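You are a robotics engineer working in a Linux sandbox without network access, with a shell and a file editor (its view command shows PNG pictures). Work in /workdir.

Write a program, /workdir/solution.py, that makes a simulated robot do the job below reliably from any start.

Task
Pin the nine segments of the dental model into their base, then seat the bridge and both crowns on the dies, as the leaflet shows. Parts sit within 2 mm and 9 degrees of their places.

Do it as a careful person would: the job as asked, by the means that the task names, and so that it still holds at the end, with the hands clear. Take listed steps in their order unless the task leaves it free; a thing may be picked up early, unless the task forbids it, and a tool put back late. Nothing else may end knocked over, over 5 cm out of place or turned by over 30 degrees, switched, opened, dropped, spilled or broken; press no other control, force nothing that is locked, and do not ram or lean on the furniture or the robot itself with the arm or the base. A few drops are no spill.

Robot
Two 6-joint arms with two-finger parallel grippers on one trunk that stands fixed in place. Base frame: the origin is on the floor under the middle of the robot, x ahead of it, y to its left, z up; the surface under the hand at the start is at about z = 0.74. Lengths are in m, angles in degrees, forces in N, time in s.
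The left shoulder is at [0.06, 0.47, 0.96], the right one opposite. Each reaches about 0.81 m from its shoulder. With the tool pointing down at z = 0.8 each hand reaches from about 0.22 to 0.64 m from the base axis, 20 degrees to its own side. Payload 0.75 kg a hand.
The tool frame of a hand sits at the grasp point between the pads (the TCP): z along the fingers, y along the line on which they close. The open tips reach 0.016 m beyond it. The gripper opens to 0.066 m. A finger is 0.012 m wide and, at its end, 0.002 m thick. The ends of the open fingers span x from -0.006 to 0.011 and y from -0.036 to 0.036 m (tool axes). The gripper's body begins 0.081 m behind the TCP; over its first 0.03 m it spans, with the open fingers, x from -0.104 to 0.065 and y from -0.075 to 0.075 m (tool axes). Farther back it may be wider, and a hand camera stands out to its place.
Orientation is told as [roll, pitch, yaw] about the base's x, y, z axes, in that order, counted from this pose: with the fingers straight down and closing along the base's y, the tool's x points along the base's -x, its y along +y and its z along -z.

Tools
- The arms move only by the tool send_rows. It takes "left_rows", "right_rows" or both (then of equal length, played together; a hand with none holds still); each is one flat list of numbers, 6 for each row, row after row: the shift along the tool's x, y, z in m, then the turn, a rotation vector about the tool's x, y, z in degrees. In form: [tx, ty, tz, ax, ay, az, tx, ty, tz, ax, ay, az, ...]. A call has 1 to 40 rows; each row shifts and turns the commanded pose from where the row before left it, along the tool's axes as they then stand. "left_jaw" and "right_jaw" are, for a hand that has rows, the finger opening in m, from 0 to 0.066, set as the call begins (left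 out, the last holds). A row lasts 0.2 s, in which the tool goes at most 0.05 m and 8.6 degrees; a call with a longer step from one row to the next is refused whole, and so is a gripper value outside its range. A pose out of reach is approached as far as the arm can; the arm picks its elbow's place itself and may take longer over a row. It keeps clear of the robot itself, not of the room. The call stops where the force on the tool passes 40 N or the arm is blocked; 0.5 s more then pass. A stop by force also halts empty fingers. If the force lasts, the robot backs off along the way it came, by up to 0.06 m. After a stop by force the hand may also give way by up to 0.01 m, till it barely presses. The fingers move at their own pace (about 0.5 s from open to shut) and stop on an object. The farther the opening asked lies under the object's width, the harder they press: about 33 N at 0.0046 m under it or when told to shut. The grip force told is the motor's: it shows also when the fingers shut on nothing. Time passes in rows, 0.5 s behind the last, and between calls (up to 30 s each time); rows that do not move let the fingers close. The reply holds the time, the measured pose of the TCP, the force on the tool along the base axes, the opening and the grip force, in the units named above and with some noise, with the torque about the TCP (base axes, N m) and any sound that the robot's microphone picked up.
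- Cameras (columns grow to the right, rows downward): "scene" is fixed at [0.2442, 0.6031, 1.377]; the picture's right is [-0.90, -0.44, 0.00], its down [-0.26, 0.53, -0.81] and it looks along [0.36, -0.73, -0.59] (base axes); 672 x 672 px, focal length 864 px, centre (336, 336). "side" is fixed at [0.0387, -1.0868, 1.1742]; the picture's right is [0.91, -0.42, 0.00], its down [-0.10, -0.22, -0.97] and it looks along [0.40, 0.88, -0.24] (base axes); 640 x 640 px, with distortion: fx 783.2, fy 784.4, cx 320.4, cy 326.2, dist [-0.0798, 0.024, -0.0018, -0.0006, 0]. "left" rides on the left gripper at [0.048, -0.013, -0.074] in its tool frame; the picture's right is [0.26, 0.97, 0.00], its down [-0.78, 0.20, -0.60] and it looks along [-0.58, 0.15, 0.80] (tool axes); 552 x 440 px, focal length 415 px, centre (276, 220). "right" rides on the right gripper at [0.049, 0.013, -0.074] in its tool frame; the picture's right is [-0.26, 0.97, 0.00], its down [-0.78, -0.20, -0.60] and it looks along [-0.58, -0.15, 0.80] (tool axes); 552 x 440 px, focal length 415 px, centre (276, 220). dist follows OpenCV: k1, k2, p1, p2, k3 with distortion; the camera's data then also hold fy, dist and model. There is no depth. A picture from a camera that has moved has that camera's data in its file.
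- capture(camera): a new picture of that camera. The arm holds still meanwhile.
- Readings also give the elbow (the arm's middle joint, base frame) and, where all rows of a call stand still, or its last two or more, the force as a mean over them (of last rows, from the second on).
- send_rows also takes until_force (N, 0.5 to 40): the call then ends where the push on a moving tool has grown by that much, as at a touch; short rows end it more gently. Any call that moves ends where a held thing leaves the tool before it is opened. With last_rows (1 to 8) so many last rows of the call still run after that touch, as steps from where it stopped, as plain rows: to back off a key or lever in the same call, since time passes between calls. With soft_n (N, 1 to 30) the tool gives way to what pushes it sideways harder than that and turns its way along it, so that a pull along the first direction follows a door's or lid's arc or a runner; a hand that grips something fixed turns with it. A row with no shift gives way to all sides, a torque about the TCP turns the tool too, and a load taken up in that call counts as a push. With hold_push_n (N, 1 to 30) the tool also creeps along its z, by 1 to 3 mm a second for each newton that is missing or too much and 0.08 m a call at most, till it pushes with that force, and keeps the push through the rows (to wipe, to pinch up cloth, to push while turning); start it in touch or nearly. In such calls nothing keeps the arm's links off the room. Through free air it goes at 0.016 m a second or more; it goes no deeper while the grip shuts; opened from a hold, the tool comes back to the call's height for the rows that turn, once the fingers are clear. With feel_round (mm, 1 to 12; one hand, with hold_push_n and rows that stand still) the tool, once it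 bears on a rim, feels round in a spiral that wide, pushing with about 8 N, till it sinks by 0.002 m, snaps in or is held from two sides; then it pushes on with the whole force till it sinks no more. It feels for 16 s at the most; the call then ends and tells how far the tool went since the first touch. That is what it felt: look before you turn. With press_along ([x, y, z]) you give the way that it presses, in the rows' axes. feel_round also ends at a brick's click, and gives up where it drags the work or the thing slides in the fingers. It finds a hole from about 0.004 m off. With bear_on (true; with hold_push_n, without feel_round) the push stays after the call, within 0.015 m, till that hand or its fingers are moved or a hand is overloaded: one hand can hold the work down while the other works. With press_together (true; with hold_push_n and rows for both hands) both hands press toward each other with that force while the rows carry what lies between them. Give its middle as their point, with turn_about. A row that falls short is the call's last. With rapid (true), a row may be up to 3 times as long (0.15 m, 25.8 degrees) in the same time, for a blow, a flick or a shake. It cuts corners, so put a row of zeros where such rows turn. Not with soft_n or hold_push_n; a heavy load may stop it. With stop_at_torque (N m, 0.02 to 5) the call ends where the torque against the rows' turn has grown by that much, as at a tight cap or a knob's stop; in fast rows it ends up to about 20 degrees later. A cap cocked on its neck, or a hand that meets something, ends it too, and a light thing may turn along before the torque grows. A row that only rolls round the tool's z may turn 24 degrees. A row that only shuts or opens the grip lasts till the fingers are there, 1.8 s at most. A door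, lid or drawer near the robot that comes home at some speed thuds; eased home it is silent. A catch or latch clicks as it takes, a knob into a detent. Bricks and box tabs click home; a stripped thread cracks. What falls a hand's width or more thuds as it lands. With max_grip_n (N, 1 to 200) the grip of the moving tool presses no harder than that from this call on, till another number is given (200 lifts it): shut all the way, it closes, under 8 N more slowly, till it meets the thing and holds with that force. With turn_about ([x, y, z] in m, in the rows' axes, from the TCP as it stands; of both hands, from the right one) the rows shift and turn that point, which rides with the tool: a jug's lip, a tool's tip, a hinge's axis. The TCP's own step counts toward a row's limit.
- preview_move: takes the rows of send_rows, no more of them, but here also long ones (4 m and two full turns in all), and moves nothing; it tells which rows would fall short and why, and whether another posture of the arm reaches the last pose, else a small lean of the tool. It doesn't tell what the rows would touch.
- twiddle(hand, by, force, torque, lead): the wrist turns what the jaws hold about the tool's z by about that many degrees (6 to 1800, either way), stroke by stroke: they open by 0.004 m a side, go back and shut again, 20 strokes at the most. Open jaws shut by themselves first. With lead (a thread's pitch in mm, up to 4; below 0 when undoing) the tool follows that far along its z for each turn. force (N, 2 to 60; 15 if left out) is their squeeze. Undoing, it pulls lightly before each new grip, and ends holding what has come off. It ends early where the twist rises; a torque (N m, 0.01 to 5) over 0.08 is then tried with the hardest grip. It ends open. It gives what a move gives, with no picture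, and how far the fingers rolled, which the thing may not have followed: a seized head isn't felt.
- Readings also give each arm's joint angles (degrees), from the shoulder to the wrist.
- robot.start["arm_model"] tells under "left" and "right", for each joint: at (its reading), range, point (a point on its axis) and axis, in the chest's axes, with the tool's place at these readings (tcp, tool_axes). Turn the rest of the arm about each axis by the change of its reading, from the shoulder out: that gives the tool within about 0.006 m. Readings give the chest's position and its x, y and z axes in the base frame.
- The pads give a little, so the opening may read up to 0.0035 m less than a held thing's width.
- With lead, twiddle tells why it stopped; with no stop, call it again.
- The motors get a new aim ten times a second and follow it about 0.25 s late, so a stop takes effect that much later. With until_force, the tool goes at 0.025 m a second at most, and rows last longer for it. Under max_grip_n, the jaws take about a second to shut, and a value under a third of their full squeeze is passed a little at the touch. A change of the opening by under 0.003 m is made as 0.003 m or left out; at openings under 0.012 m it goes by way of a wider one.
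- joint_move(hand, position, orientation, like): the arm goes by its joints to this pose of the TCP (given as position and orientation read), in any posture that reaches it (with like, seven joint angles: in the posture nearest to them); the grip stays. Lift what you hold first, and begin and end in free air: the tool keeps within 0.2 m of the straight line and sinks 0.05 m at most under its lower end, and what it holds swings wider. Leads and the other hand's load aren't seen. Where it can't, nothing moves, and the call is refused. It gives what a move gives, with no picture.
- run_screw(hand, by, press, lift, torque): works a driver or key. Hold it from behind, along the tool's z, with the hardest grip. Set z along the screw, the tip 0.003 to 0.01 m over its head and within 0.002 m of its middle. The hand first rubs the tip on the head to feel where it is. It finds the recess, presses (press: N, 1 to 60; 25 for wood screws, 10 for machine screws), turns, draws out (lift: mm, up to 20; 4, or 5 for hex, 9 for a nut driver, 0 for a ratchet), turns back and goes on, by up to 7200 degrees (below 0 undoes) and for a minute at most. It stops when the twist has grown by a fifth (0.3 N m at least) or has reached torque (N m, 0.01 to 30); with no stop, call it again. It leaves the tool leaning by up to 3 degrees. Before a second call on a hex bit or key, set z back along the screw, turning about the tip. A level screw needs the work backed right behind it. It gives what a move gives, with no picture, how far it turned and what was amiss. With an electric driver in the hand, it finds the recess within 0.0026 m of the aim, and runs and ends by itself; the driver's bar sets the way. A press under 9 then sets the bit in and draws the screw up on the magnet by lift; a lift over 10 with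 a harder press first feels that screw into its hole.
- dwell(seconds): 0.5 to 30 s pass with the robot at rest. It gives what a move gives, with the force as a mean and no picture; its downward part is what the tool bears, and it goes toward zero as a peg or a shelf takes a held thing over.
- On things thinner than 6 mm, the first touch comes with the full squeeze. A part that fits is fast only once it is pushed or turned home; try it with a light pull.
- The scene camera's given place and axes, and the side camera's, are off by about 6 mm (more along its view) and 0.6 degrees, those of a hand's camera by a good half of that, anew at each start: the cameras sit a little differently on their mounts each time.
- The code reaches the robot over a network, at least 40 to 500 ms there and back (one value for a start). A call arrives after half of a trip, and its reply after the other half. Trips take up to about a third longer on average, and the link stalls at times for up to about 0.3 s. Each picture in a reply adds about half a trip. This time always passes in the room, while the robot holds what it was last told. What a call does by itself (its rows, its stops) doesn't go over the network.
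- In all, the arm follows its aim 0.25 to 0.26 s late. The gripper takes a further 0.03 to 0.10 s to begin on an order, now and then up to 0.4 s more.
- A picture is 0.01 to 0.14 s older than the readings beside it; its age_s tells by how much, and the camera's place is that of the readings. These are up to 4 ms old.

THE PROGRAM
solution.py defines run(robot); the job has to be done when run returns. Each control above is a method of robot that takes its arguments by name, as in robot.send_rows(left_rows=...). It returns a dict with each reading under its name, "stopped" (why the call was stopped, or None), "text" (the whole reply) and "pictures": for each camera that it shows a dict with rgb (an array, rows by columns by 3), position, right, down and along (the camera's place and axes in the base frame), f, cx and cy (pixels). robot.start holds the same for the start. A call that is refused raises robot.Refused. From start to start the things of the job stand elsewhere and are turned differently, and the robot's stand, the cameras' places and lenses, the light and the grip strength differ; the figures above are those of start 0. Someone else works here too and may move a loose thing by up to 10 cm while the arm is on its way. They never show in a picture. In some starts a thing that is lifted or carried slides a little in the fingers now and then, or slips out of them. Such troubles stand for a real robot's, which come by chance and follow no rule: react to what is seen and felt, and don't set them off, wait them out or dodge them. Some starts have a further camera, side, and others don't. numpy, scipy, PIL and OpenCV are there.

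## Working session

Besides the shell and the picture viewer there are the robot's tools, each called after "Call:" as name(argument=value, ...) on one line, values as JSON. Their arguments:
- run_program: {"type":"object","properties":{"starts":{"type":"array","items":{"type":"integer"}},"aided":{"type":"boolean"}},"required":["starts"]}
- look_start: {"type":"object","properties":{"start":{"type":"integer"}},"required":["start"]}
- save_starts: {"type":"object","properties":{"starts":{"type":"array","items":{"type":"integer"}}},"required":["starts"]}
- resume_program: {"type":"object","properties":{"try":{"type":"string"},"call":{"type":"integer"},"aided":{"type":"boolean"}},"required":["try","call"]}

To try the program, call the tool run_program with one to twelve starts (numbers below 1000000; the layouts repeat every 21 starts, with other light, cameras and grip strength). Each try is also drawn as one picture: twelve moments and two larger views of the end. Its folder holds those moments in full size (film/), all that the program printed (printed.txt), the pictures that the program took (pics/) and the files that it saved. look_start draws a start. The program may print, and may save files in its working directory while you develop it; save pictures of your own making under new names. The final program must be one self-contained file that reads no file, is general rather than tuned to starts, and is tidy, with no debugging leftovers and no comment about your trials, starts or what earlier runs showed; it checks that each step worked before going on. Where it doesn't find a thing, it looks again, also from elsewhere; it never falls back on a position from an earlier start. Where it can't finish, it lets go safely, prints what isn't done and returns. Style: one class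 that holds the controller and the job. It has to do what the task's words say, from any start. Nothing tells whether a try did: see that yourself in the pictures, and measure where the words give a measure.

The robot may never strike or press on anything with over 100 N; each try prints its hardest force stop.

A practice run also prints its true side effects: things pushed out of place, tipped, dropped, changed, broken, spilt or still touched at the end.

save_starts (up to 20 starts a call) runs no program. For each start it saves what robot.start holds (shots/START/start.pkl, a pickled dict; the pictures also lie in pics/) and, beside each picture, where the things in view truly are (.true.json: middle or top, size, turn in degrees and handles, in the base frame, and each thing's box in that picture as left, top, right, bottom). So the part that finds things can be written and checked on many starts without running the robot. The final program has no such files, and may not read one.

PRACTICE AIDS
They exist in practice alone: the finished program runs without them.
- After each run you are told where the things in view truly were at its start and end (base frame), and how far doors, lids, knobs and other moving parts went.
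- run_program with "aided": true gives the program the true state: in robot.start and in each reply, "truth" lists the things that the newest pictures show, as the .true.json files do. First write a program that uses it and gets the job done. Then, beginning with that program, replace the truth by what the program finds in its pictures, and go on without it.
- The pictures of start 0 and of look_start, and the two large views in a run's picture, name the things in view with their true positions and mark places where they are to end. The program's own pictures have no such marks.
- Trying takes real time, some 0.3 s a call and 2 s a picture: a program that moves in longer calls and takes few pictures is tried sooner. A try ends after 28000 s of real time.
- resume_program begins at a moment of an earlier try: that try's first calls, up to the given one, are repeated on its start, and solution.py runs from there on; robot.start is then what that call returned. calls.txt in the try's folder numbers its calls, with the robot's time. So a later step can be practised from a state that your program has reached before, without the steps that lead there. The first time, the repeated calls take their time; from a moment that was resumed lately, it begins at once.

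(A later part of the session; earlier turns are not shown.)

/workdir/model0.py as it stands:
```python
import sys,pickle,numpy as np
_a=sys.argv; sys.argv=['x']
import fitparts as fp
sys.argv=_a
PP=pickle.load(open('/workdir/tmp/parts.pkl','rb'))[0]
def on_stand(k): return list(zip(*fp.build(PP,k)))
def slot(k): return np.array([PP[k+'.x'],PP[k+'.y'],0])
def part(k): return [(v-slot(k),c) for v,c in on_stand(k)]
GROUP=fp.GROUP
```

View /workdir/tmp/a.png

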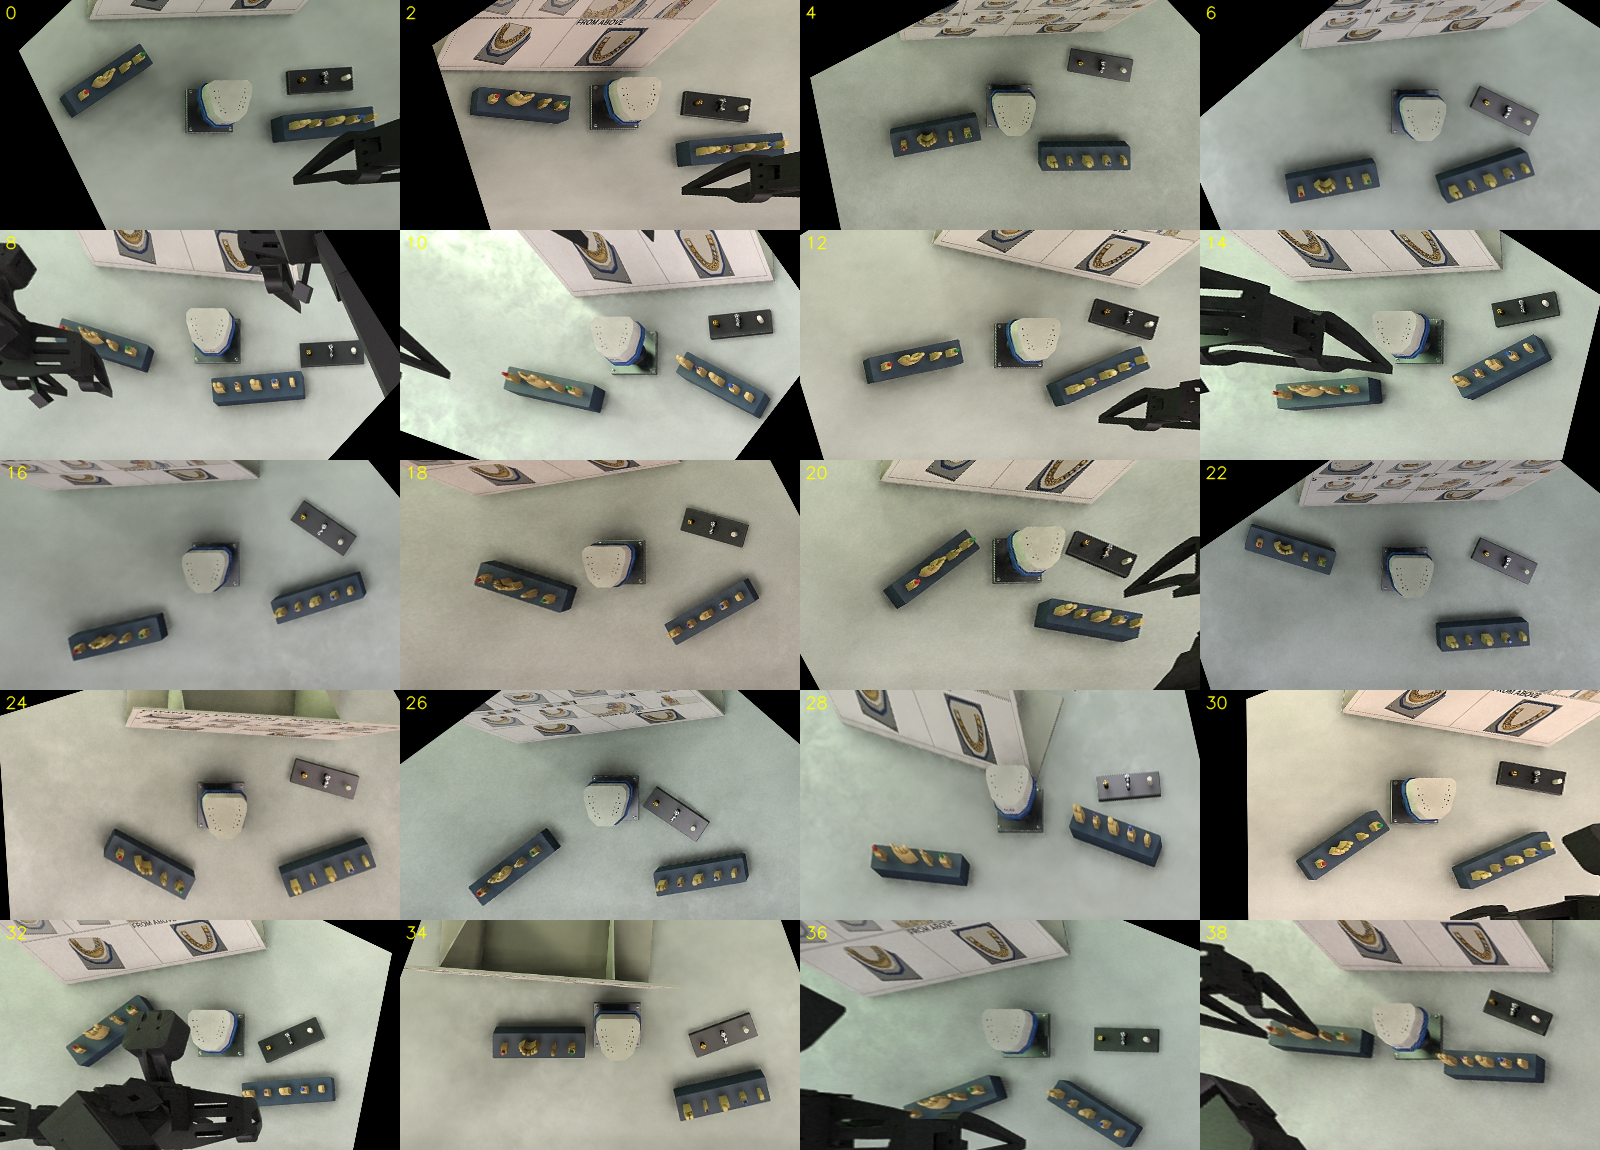

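```bash
cd /workdir && ls -la && wc -l *.py
```

```text
total 184
drwxr-xr-x  8 agent agent  4096 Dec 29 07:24 .
drwxr-xr-x 22 root  root   4096 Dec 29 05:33 ..
drwxr-xr-x  2 agent agent  4096 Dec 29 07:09 __pycache__
-rw-r--r--  1 agent agent   673 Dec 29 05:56 an1.py
-rw-r--r--  1 agent agent   601 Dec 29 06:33 an2.py
-rw-r--r--  1 agent agent  2061 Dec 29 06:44 an3.py
-rw-r--r--  1 agent agent   983 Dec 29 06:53 an4.py
-rw-r--r--  1 agent agent   472 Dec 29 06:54 an5.py
-rw-r--r--  1 agent agent   408 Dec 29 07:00 an6.py
-rw-r--r--  1 agent agent   798 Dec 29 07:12 an7.py
-rw-r--r--  1 agent agent 10974 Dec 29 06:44 core.py
-rw-r--r--  1 agent agent   446 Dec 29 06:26 crop.py
-rw-r--r--  1 agent agent  5319 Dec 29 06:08 dev.py
-rw-r--r--  1 agent agent  1661 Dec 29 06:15 edge.py
-rw-r--r--  1 agent agent  1452 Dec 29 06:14 fitbase.py
-rw-r--r--  1 agent agent  2204 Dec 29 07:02 fitbase2.py
-rw-r--r--  1 agent agent  2030 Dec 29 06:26 fiterr.py
-rw-r--r--  1 agent agent  4196 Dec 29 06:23 fitfinger.py
-rw-r--r--  1 agent agent  7817 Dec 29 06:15 fitparts.py
-rw-r--r--  1 agent agent  2190 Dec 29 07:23 fitring.py
-rw-r--r--  1 agent agent  2469 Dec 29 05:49 kin.py
-rw-r--r--  1 agent agent  8550 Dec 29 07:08 lib.py
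-rw-r--r--  1 agent agent   328 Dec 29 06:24 model0.py
drwxr-xr-x  2 agent agent  4096 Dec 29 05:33 pics
-rw-r--r--  1 agent agent   949 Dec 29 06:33 plot.py
-rw-r--r--  1 agent agent  1494 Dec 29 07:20 reach.py
-rw-r--r--  1 agent agent   659 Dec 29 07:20 reach2.py
-rw-r--r--  1 agent agent   631 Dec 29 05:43 rect.py
drwxr-xr-x 21 agent agent  4096 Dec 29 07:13 runs
-rw-r--r--  1 agent agent   943 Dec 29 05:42 sheet.py
drwxr-xr-x 42 agent agent  4096 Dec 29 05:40 shots
-rw-r--r--  1 agent agent  1280 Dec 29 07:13 solution.py
drwxr-xr-x  3 agent agent  4096 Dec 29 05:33 start0
-rw-r--r--  1 agent agent   470 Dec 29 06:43 t.py
drwxr-xr-x  2 agent agent  4096 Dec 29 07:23 tmp
-rw-r--r--  1 agent agent   503 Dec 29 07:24 top.py
-rw-r--r--  1 agent agent  1149 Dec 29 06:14 vis0.py
   15 an1.py
   10 an2.py
   34 an3.py
   16 an4.py
    9 an5.py
    8 an6.py
   16 an7.py
  165 core.py
    7 crop.py
   93 dev.py
   25 edge.py
   24 fitbase.py
   27 fitbase2.py
   31 fiterr.py
   66 fitfinger.py
  112 fitparts.py
   30 fitring.py
   43 kin.py
  117 lib.py
    9 model0.py
   14 plot.py
   26 reach.py
   11 reach2.py
   11 rect.py
   15 sheet.py
   19 solution.py
    7 t.py
    9 top.py
   22 vis0.py
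  991 total
```

```bash
cd /workdir && cat core.py
```

```text
"""dev core: mm, 4x4 poses"""
import numpy as np, cv2, pickle, time
from scipy.spatial.transform import Rotation as Rot
np.set_printoptions(precision=2,suppress=True,linewidth=200)
DOWN=np.diag([-1.,1,-1]); UP=np.array([0,0,1.])
def pose(R=np.eye(3),t=(0,0,0)):
    T=np.eye(4); T[:3,:3]=R; T[:3,3]=t; return T
def shift(*t): return pose(t=np.ravel(t))
def inv(T): return pose(T[:3,:3].T,-T[:3,:3].T@T[:3,3])
def put(T,P): return np.asarray(P)@T[:3,:3].T+T[:3,3]
def rotm(v): return cv2.Rodrigues(np.asarray(v,float))[0]
def rotv(R): return Rot.from_matrix(R).as_rotvec()
def turn(deg): return pose(rotm([0,0,np.radians(deg)]))
def step(v): return pose(rotm(v[3:]),v[:3])
def gap(A,B):
    D=inv(A)@B; return np.r_[D[:3,3],rotv(D[:3,:3])]
def aim(az,tilt): return Rot.from_euler('yz',[-tilt,az],degrees=True).as_matrix()@DOWN
def show(T): return np.r_[T[:3,3],Rot.from_matrix(T[:3,:3]).as_euler('xyz',degrees=True)]
# ---------------- arm
SIDE={'left':1,'right':-1}
LIMITS=np.radians([[-175,175],[-104,70],[2,178],[-175,175],[-105,126],[-175,175]])
def fk(h,q,jac=False):
    s=SIDE[h]; off=[(60,470*s,960),(0,0,0),(60,0,300),(0,0,0),(0,0,300),(0,0,0)]; R=np.eye(3); p=np.zeros(3); A=[];P=[]
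    for i,ax in enumerate([(0,0,-s),(0,1,0),(0,1,0),(0,0,-s),(0,1,0),(0,0,-s)]):
        p=p+R@off[i]; A.append(R@ax); P.append(p); R=R@rotm(np.array(ax)*q[i])
    T=pose(R,p+199.7*R[:,2])
    if not jac: return T
    return T,np.vstack([np.cross(A,T[:3,3]-P).T,np.array(A).T]),P[2]
def ik(h,T,near=None):
    s=SIDE[h]; w=T[:3,3]-199.7*T[:3,2]-[60,470*s,960]; d=np.linalg.norm(w); a=np.hypot(60,300); lean=np.arctan2(60,300)
    if not 100<d<a+299.5: return None
    q=np.zeros(6); q[0]=-s*np.arctan2(w[1],w[0]); bend=np.arccos((d*d-a*a-300**2)/(600*a)); q[2]=bend+lean
    q[1]=np.arctan2(np.hypot(w[0],w[1]),w[2])-np.arctan2(300*np.sin(bend),a+300*np.cos(bend))-lean
    M=(rotm([0,0,-s*q[0]])@rotm([0,q[1]+q[2],0])).T@T[:3,:3]
    q[3]=-s*np.arctan2(M[1,2],M[0,2]); q[4]=np.arccos(np.clip(M[2,2],-1,1)); q[5]=-s*np.arctan2(M[2,1],-M[2,0])
    return q if ((q>LIMITS[:,0]+.02)&(q<LIMITS[:,1]-.02)).all() else None
def read_pose(r,h): return pose(Rot.from_euler('xyz',r[h+'_orientation'],degrees=True).as_matrix()@DOWN,np.array(r[h+'_position'])*1e3)
def read_joints(r,h):
    q0=np.radians(np.delete(r[h+'_joint angles'],2)); T=read_pose(r,h); B,J,e=fk(h,q0,True); w=0.1/np.radians(0.1)
    Je=np.zeros((3,6)); Je[:,:2]=np.cross(J[3:,:2].T,e-[60,470*SIDE[h],960]).T
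    return q0+np.linalg.lstsq(np.vstack([J[:3],J[3:]*w,np.eye(6)*w,Je]),np.r_[T[:3,3]-B[:3,3],rotv(T[:3,:3]@B[:3,:3].T)*w,np.zeros(6),np.array(r[h+'_elbow'])*1e3-e],rcond=None)[0]
# ---------------- vision
FEAT={'tan':(0.5,0.5,-1),'red':(1,-1,0),'blue':(-0.5,-0.5,1),'green':(-0.5,1,-0.5),'purple':(0.5,-1,0.5),'black':(-1/3,-1/3,-1/3)}
def campose(p):
    u,_,v=np.linalg.svd(np.array([p['right'],p['down'],p['along']]).T); return pose(u@v,np.array(p['position'])*1e3)
class Pic:
    def __init__(s,p): s.rgb=p['rgb']; s.img=p['rgb'].astype(np.float32); s.f=p['f']; s.c=np.array([p['cx'],p['cy']])-0.5; s.given=campose(p); s.size=np.array(s.img.shape[1::-1])
    def px(s,X): return X[...,:2]/np.maximum(X[...,2:],1)*s.f+s.c
def fingers(w):
    V=np.array([(x,y,z) for xs,ys,z in (((-1.25,8.7),(0,1.6),16.55),((-15.2,16.25),(3.85,19.05),-22)) for x in xs for y in ys])+[0,w/2,0]
    return [(V,'black'),(V*[1,-1,1],'black')]
def hull(uv):
    i=cv2.convexHull(uv.astype(np.float32),returnPoints=False)[:,0]; a=uv[i]; e=np.roll(a,-1,0)-a; L=np.linalg.norm(e,axis=1)+1e-9
    return i,a,np.c_[e[:,1],-e[:,0]]/L[:,None],L
def inside(h,P): return -(P@h[2].T-(h[1]*h[2]).sum(1)).max(1)
def outline(pic,T,pieces,hide=(),gap=2.0):
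    V=[put(T,v) for v,_ in pieces]; H=[hull(pic.px(v)) for v in V]; B=[hull(pic.px(v)) for v in hide]; out=[]
    for k,(i,a,n,L) in enumerate(H):
        if V[k][:,2].min()<15: continue
        s=np.arange(gap/2,L.sum(),gap); c=np.r_[0,np.cumsum(L)]; e=np.clip(np.searchsorted(c,s)-1,0,len(L)-1); t=((s-c[e])/L[e])[:,None]
        A,C=V[k][i[e]],V[k][np.roll(i,-1)[e]]; t=t/C[:,2:]/(t/C[:,2:]+(1-t)/A[:,2:]); X=A*(1-t)+C*t; P=pic.px(X); N=n[e]
        ok=(P>5).all(1)&(P<pic.size-6).all(1)
        for j,h in enumerate(H):
            if j!=k and pieces[k][1] in('tan','black'): ok&=(inside(h,P+N*0.3)<0)&(inside(h,P+N*2)<0)
        for h in B: ok&=inside(h,P)<-3
        out.append((X[ok],P[ok],N[ok],np.tile(np.float32(FEAT[pieces[k][1]]),(ok.sum(),1))))
    return [np.concatenate(x) for x in zip(*out)]
def search(img,P,N,W,rng):
    s=np.arange(-rng-2,rng+2.01,0.5); G=(P[:,None]+N[:,None]*s[:,None]).astype(np.float32)
    c=cv2.remap(img,G[...,0],G[...,1],cv2.INTER_LINEAR,borderMode=cv2.BORDER_REPLICATE); f=(c*W[:,None]).sum(2)
    g=(f[:,:-4]+f[:,1:-3]-f[:,3:-1]-f[:,4:])/2; k=np.clip(np.argmax(g*np.exp(-0.5*(s[2:-2]/(rng+1))**2),1),2,g.shape[1]-3); r=np.arange(len(P))
    a,b,d=g[r,k-1],g[r,k],g[r,k+1]; return s[k+2]+0.5*np.clip(0.5*(a-d)/np.minimum(a-2*b+d,-1e-6),-1,1),b
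def track(pic,T,pieces,sd,hide=(),ranges=(8,6,4,3,2,2,2),least=14,keep=None,prior=None):
    """T object->camera; sd prior sd (6, object frame)"""
    T0=T if prior is None else prior; pw=1/np.asarray(sd,float)**2
    for rng in ranges:
        X,P,N,W=outline(pic,T,pieces,hide); O=put(inv(T),X)
        if keep is not None: m=keep(O); X,P,N,W,O=X[m],P[m],N[m],W[m],O[m]
        o,g=search(pic.img,P,N,W,rng); w=(g>least)/(1+(o/(0.3*rng+0.1))**2)**2
        Jc=pic.f/X[:,2:]*np.c_[N,-(N*X[:,:2]).sum(1)/X[:,2]]@T[:3,:3]; J=np.c_[Jc,np.cross(O,Jc)]
        A=J.T@(J*w[:,None])+np.diag(pw); T=T@step(np.linalg.solve(A,J.T@(w*o)+pw*gap(T,T0)))
    good=(g>least)&(np.abs(o)<1); pic.marks=getattr(pic,'marks',[])+[(P,good)]
    return T,good.mean(),np.median(np.abs(o[good])) if good.any() else 9
def slide(pic,T,pieces,score,reach,near=None):
    M=np.zeros(pic.img.shape[:2],np.float32); V=[put(T,v) for v,_ in pieces]
    for v in V:
        if v[:,2].min()>15: cv2.fillConvexPoly(M,cv2.convexHull(pic.px(v).astype(np.int32)),1)
    M-=cv2.blur(M,(21,21))
    if near is not None: M*=near
    r=cv2.matchTemplate(cv2.copyMakeBorder(score.astype(np.float32),*[reach]*4,cv2.BORDER_REPLICATE),M,cv2.TM_CCORR); _,v,_,uv=cv2.minMaxLoc(r)
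    return np.array(uv)-reach,v
def draw(pic,name,k=2):
    im=cv2.resize(pic.rgb[...,::-1],None,fx=k,fy=k,interpolation=cv2.INTER_CUBIC)
    for P,g in getattr(pic,'marks',[]):
        for (u,v),ok in zip(P,g): cv2.circle(im,(int(((u+.5)*k-.5)*8),int(((v+.5)*k-.5)*8)),5,(0,255,0) if ok else (0,0,255),-1,cv2.LINE_AA,3)
    cv2.imwrite(name,im)
# ---------------- control
class Ctl:
    def __init__(s,robot):
        s.r=robot; s.last=robot.start; s.log=[]; s.qc={}; s.cmd={}; s.fr={}; s.cam={}; s.n=0; s.verbose=False
        for h in SIDE:
            s.fr[h]=[np.radians(np.c_[[0,-1,0,0,0,0],[.4,1,.35,.2,.2,.2]]),np.array([np.diag(np.radians([.5,.3*b])**2) for b in(.4,1,.35,.2,.2,.2)])]
    def q(s,h): return read_joints(s.last,h)
    def T(s,h): return fk(h,s.q(h))
    def w(s,h): return s.last[h+'_grip_width']*1e3
    def jm(s,h,T):
        o=Rot.from_matrix(T[:3,:3]@DOWN.T).as_euler('xyz',degrees=True).round(1); T=s.cmd[h]=pose(Rot.from_euler('xyz',o,degrees=True).as_matrix()@DOWN,T[:3,3].round(1)); q=ik(h,T)
        s.last=s.r.joint_move(hand=h,position=(T[:3,3]/1e3).tolist(),orientation=o.tolist(),like=np.insert(np.degrees(q),2,0).tolist()); s.qc[h]=q
        s.log.append(('jm',h,q,s.last))
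    def send(s,h,path,jaw=None,hold=0,pace=30,**kw):
        rows=[]; q0=s.qc[h]; before=s.q(h); qa=q0
        for q1 in path:
            n=1
            while True:
                P=[fk(h,q0+(q1-q0)*i/n) for i in range(n+1)]; R=np.array([gap(a,b) for a,b in zip(P,P[1:])])
                m=max(np.linalg.norm(R[:,:3],axis=1).max()/pace,np.degrees(np.linalg.norm(R[:,3:],axis=1)).max()/(8*pace/30))
                if m<=1: break
                n=max(n+1,int(np.ceil(n*m)))
            for B in P[1:]:
                v=gap(s.cmd[h],B); v=np.r_[v[:3].round(1),np.degrees(v[3:]).round(2)]; s.cmd[h]=s.cmd[h]@step(np.r_[v[:3],np.radians(v[3:])]); rows.append(v*[1e-3,1e-3,1e-3,1,1,1])
            q0=q1
        rows+=[np.zeros(6)]*hold
        if jaw is not None: kw[h+'_jaw']=jaw/1e3
        for i in range(0,len(rows),40):
            s.last=s.r.send_rows(**{h+'_rows':np.ravel(rows[i:i+40]).tolist()},**kw)
            if s.last['stopped']: print('STOPPED',s.last['stopped'])
        s.qc[h]=q0; s.log.append(('send',h,q0,s.last,len(rows),kw))
        ex=[(k,v) for k,v in s.last.items() if 'sound' in k or 'reach' in k or 'hear' in k]
        if ex: print('  !!',ex)
        return before
    def learn(s,h,before,way):
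        q=s.q(h); x,P=s.fr[h]; far=np.abs(q-before)[:5].max()
        for j in range(6):
            P[j,0,0]+=(0.03*far)**2+np.radians(0.02)**2; e=s.qc[h][j]-q[j]; d=q[j]-before[j]
            if way[j]*d>np.radians(0.08) or way[j]*(e-x[j,0])>x[j,1]:
                H=np.array([1,way[j]]); K=P[j]@H/(H@P[j]@H+np.radians((.06,.1,.13,.15,.15,.13)[j])**2); x[j]+=K*(e-H@x[j]); P[j]-=np.outer(K,H@P[j])
    def go(s,h,T,via=(),hold=1,**kw):
        Q=[ik(h,V) for V in (*via,T)]
        if any(q is None for q in Q): raise RuntimeError('unreachable %s'%show(T))
        x=s.fr[h][0]; q0=s.q(h); path=[]
        for q in Q:
            way=np.sign(q-q0)*(np.abs(q-q0)>np.radians([.015,.015,.02,.04,.04,.08])); path.append(q+x[:,0]+way*x[:,1]); q0=q
        s.learn(h,s.send(h,path,hold=hold,**kw),way)
        e=s.T(h)[:3,3]-T[:3,3]
        if s.verbose: print('   go err',put(s.T(h),[3,0,15])-put(T,[3,0,15]),np.degrees(s.q(h)-q),'F',s.last[h+'_wrist_force'],'w',s.w(h),s.last[h+'_grasp_force'])
    def settle(s,h,T,tol=0.4,n=4,at=(3,0,15),**kw):
        for i in range(n):
            s.go(h,T,**kw); kw.pop('via',None)
            if np.linalg.norm(put(s.T(h),at)-put(T,at))<tol: break
    def jaw(s,h,w,n=3,**kw):
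        s.last=s.r.send_rows(**{h+'_rows':[0.]*6*n,h+'_jaw':w/1e3},**kw); s.log.append(('jaw',h,s.qc[h],s.last))
    def cap(s,h,tag=None):
        r=s.r.capture(camera=h); p=Pic(r['pictures'][h]); p.truth=r.get('truth'); p.hand=h
        if h in SIDE:
            p.tool=s.T(h); p.w=s.w(h)
            if h in s.cam: p.T=p.tool@s.cam[h]
        s.log.append(('cap',h,tag,s.last,r,s.cam.get(h))); return p
    def calibrate(s,h,p=None):
        p=p or s.cap(h); C=inv(inv(p.tool)@p.given); F=fingers(p.w); near=np.zeros(p.img.shape[:2],np.float32)
        for v,_ in F: cv2.circle(near,tuple(p.px(put(C,v[:4].mean(0))).astype(int)),70,1,-1)
        d,_=slide(p,C,F,p.img.max(2)<62,35,near); C1=shift(d[0]*100/p.f,d[1]*100/p.f,0)@C
        C,g,m=track(p,C1,F,[3,3,3,.003,.003,.003],ranges=(14,10,8,6,4,3,2,2),least=30,keep=lambda O:O[:,2]>-20,prior=C)
        s.cam[h]=inv(C); print('calib',h,show(inv(p.tool)@p.given),show(s.cam[h]),g,m)
    def save(s): pickle.dump(s.log,open('log.pkl','wb'))
def truth(L): return {t['name']+(('L' if t['centre'][1]>0 else 'R') if t['name']=='die stand' else ''):t for t in L}
```

```bash
cd /workdir && cat lib.py
```

```text
from core import *
from model0 import part,slot,GROUP
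ORDER=['front','canine','premolar','blue','green','purple','bare','red','molar']
_H=(pickle.load(open('/workdir/tmp/base.pkl','rb'))[0]-[545,-30.5])/1.012
HOLES=np.c_[_H,np.zeros(18)]
PAIR={k:HOLES[2*i:2*i+2] for i,k in enumerate(ORDER)}
HOME={k:('left stand' if k in GROUP['left'] else 'right stand') for k in ORDER}
PINS={k:np.array([[0,-3.54,0],[0,3.54,0]]) for k in ORDER}
PINS['premolar']=np.array([[-3.5,0,0],[3.5,0,0]]); PINS['molar']=np.array([[-3.9,0,0],[3.9,0,0]]); PINS['front']=np.array([[-11.4,2.0,0],[13.9,1.0,0]])
def seat(k):
    a,b=PINS[k],PAIR[k]; ang=lambda P:np.degrees(np.arctan2(*(P[1]-P[0])[1::-1]))
    return shift(b.mean(0))@turn(ang(b)-ang(a))@shift(-a.mean(0))
SLOT={'left':slice(0,6),'right':slice(6,12),'base':slice(12,16),'left stand':slice(16,20),'right stand':slice(20,24),'tile':slice(24,28)}
def spots(pic):
    g=cv2.GaussianBlur(pic.img.mean(2),(0,0),0.7)
    bg=cv2.morphologyEx(g,cv2.MORPH_CLOSE,cv2.getStructuringElement(cv2.MORPH_ELLIPSE,(17,17)))
    d=1-g/(bg+1); n,lab,st,c=cv2.connectedComponentsWithStats((d>0.2).astype(np.uint8)); out=[]
    for x,y,w,h,a in st[1:]:
        if 4<a<300 and a>0.55*w*h and x>3 and y>3 and x+w<pic.size[0]-4 and y+h<pic.size[1]-4:
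            s=(slice(y-2,y+h+2),slice(x-2,x+w+2)); W=np.clip(d[s]/d[s].max()-0.2,0,0.6); Y,X=np.mgrid[s]
            out.append([(X*W).sum()/W.sum(),(Y*W).sum()/W.sum(),bg[s].mean()])
    return np.array(out).reshape(-1,3)
def fit(pic,T,C,pieces=(),holes=None,hide=(),ranges=(6,4,3,2,2,2),least=14,prior=None):
    """T object->camera, C prior covariance in object frame. returns T, information, share of good samples"""
    T0=T if prior is None else prior; Ci=np.linalg.inv(C)
    if holes is not None:
        if not hasattr(pic,'spots'): pic.spots=spots(pic)
        B=pic.spots[pic.spots[:,2]>70,:2]; U=pic.px(put(T,holes)); ok=(U>6).all(1)&(U<pic.size-7).all(1)
        for v in [*hide,*[put(T,v) for v,_ in pieces]]: ok&=inside(hull(pic.px(v)),U)<-5
        holes=holes[ok] if len(B) and ok.any() else None
    for rng in ranges:
        parts=[]
        if len(pieces):
            X,P,N,W=outline(pic,T,pieces,hide)
            if len(X): o,g=search(pic.img,P,N,W,rng); parts.append((X,P,N,o,(g>least)/(1+(o/(0.3*rng+0.1))**2)**2/0.5**2,(g>least)&(np.abs(o)<1)))
        if holes is not None:
            X=put(T,holes); P=pic.px(X); D=B[np.linalg.norm(P[:,None]-B,axis=2).argmin(1)]-P; d=np.linalg.norm(D,axis=1)
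            for a in (0,1): parts.append((X,P,np.tile(np.eye(2)[a],(len(X),1)),D[:,a],1/(1+(d/(0.4*rng))**2)**2/0.15**2,d<1))
        if not parts: return T,np.zeros((6,6)),0,0
        X,P,N,o,w,good=map(np.concatenate,zip(*parts)); O=put(inv(T),X)
        Jc=pic.f/X[:,2:]*np.c_[N,-(N*X[:,:2]).sum(1)/X[:,2]]@T[:3,:3]; J=np.c_[Jc,np.cross(O,Jc)]
        A=J.T@(J*w[:,None]); T=T@step(np.linalg.solve(A+Ci,J.T@(w*o)+Ci@gap(T,T0)))
    pic.marks=getattr(pic,'marks',[])+[(P,good)]
    return T,A,good.mean(),good.sum()
def swing(pic,d): return pose(rotm([-d[1]/pic.f,d[0]/pic.f,0]))
class Job(Ctl):
    def __init__(s,robot):
        super().__init__(robot); s.x=np.zeros(28); s.x[12:]=[545,-30.5,783.5,0,0,0,762,0,0,0,762,0,0,0,746,0]
        s.P=np.diag(np.r_[np.tile(np.radians([1.5,1,1,3,3,1.5]),2),[10,10,3,.1],np.tile([5,5,.3,.03],3)]**2); s.seen={}
        s.where={k:HOME[k] for k in ORDER}; s.grip={}
    def tool(s,h,q=None,x=None): return fk(h,(s.q(h) if q is None else q)+(s.x if x is None else x)[SLOT[h]])
    def at(s,name,x=None):
        v=(s.x if x is None else x)[SLOT[name]]; return shift(v[:3])@turn(np.degrees(v[3]))
    def read(s,h,T):
        q=ik(h,T)
        if q is None: raise RuntimeError('unreachable %s'%show(T))
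        return fk(h,q-s.x[SLOT[h]])
    def move(s,h,T,via=(),**kw): s.go(h,s.read(h,T),via=[s.read(h,V) for V in via],**kw)
    def near(s,h,T,tol=0.4,n=4,at=(3,0,15),**kw):
        for i in range(n):
            s.move(h,T,**kw); kw.pop('via',None); e=put(s.tool(h),at)-put(T,at)
            if np.linalg.norm(e)<tol: break
        return e
    def cap(s,h,tag=None):
        p=super().cap(h,tag); p.q=s.q(h); p.tag=tag
        if h in s.cam: p.hide=[put(inv(s.cam[h]),v) for v,_ in fingers(p.w)]
        if h in s.seen: i=np.arange(28)[SLOT[h]]; s.P[i,i]+=np.radians([.03,.05,.05,.1,.1,.1])**2*np.abs(p.q-s.seen[h]).sum()
        s.seen[h]=p.q; return p
    def view(s,p,name,x=None): return inv(s.tool(p.hand,p.q,x)@s.cam[p.hand])@s.at(name,x)
    def linear(s,p,name,x):
        T=s.view(p,name,x); J=np.zeros((6,28))
        for i in np.r_[SLOT[p.hand],SLOT[name]]: y=x.copy(); y[i]+=1e-5; J[:,i]=gap(T,s.view(p,name,y))/1e-5
        K=inv(T)@inv(s.cam[p.hand]); G=np.zeros((6,6)); G[:3,:3]=G[3:,3:]=K[:3,:3]; G[:3,3:]=np.cross(K[:3,3],K[:3,:3].T).T
        return T,J,G@np.diag([.12,.12,.12,.0012,.0012,.0012])**2@G.T
    def update(s,p,name,Tm,A):
        x=s.x.copy()
        for i in range(3):
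            T,J,R=s.linear(p,name,x); K=s.P@J.T@np.linalg.inv(J@s.P@J.T+R+np.linalg.inv(A+np.eye(6)*1e-6)); x=s.x+K@(gap(T,Tm)+J@(x-s.x))
        s.x=x; s.P-=K@J@s.P; s.P=(s.P+s.P.T)/2
    def shape(s,name):
        return [(put(seat(k) if name=='base' else shift(slot(k)),v),c) for k in ORDER if s.where[k]==name for v,c in part(k)]
    def held(s,p):
        return [put(inv(s.cam[p.hand])@s.grip[k],v) for k in ORDER if s.where[k]==p.hand for v,_ in part(k)]
    def observe(s,p,name,wide=False):
        T0,J,R=s.linear(p,name,s.x); C=4*(J@s.P@J.T+R); M=s.shape(name); hide=p.hide+s.held(p); T=T0; holes=HOLES if name=='base' else None
        if wide and name=='base':
            B=spots(p); B=B[B[:,2]>90,:2]; L=[]
            for roll in (-6,-3,0,3,6):
                Tr=T0@turn(roll); U=p.px(put(Tr,HOLES))
                for d in (B[:,None]-U[::3]).reshape(-1,2): L.append((np.exp(-(np.linalg.norm((U+d)[:,None]-B,axis=2).min(1)/6)**2).sum(),swing(p,d)@Tr))
            L.sort(key=lambda l:-l[0]); T=max((fit(p,l[1],C,M,holes,hide,(20,14,10,6,4,3,2,2),prior=T0) for l in L[:8]),key=lambda r:r[3])[0]; p.marks=[]
        elif wide:
            d,_=slide(p,T,M,p.img@np.float32(FEAT['tan'])>35,70); T=fit(p,swing(p,d)@T,C,M,None,hide,(14,12,10,8,6),prior=T0)[0]; p.marks=[]
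        T,A,g,n=fit(p,T,C,M,holes,hide,prior=T0); e=gap(T0,T)
        if g>0.5: s.update(p,name,T,A)
        print(p.tag,name,'good %.2f %d'%(g,n),'innov',e[:3],np.degrees(e[3:]),'pose',s.x[SLOT[name]]*[1,1,1,57.3],'dq',np.degrees(s.x[SLOT[p.hand]])); return T,g
    def inhand(s,p,k,sd=(1,1,1,.07,.07,.07),hide=()):
        h=p.hand; T,A,g,n=fit(p,inv(s.cam[h])@s.grip[k],np.diag(sd)**2,[x for x in part(k) if x[1]=='tan'],None,p.hide+list(hide),ranges=(8,6,4,3,2,2,2))
        e=gap(s.grip[k],s.cam[h]@T); print(p.tag,k,'in hand %.2f %d'%(g,n),e[:3],np.degrees(e[3:]),'sd',np.sqrt(np.diag(np.linalg.inv(A+np.eye(6)*1e-6)))*[1,1,1,57,57,57]); return s.cam[h]@T,g
    def dump(s,name='state.pkl'): pickle.dump({k:v for k,v in s.__dict__.items() if k not in('r','log','last')},open(name,'wb'))
    def load(s,name): s.__dict__.update(pickle.load(open(name,'rb')))
    def begin(s,hands=SIDE):
        for h in SIDE: s.jm(h,pose(aim(0,0),[270,220*SIDE[h],900]))
        for t in s.r.start.get('truth',[]):
            if t['name'] in('die stand','mixing tile'):
                n='tile' if t['name'][0]=='m' else 'left stand' if t['centre'][1]>0 else 'right stand'; s.x[SLOT[n]][[0,1,3]]=t['centre'][0]*1e3,t['centre'][1]*1e3,np.radians(t['yaw'])
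        for h in hands:
            s.jaw(h,30); s.calibrate(h)
            for i,(az,tilt,up) in enumerate(((30,15,70),(75,25,45))):
                R=aim(-az*SIDE[h],tilt); T=pose(R,s.at('base')[:3,3]-R@[-22,0,up]); s.move(h,T,jaw=66); p=s.cap(h,f'base{h}{i}'); s.observe(p,'base',True); draw(p,f'd_{p.tag}.png',1)
            s.move(h,pose(aim(0,0),[270,220*SIDE[h],900]),via=[shift(0,0,40)@T])
def box(x,y,z): return np.array([(a,b,c) for a in x for b in y for c in z],float)
WAYS=np.random.RandomState(0).randn(600,3); WAYS/=np.linalg.norm(WAYS,axis=1)[:,None]
def hand_shape(w): return [box((-107,-20),(-24,24),(-135,-81)),box((-32,32),(-75,75),(-118,-81)),box((-35,35),(-35,35),(-240,-118)),np.vstack([box((-1,9),(-w/2-2,w/2+2),(16,)),box((-32,32),(-w/2-40,w/2+40),(-81,))]),box((30,68),(-32,32),(-100,-65))]
def apart(A,B): return min(((b@WAYS.T).min(0)-(a@WAYS.T).max(0)).max() for a in A for b in B)
def watch(s,h,target,az,tilt,dist,down=8):
    R=aim(az,tilt); K=s.cam[h]; return pose(R,target-R@put(K,dist*np.array([0,-np.sin(np.radians(down)),np.cos(np.radians(down))])))
```

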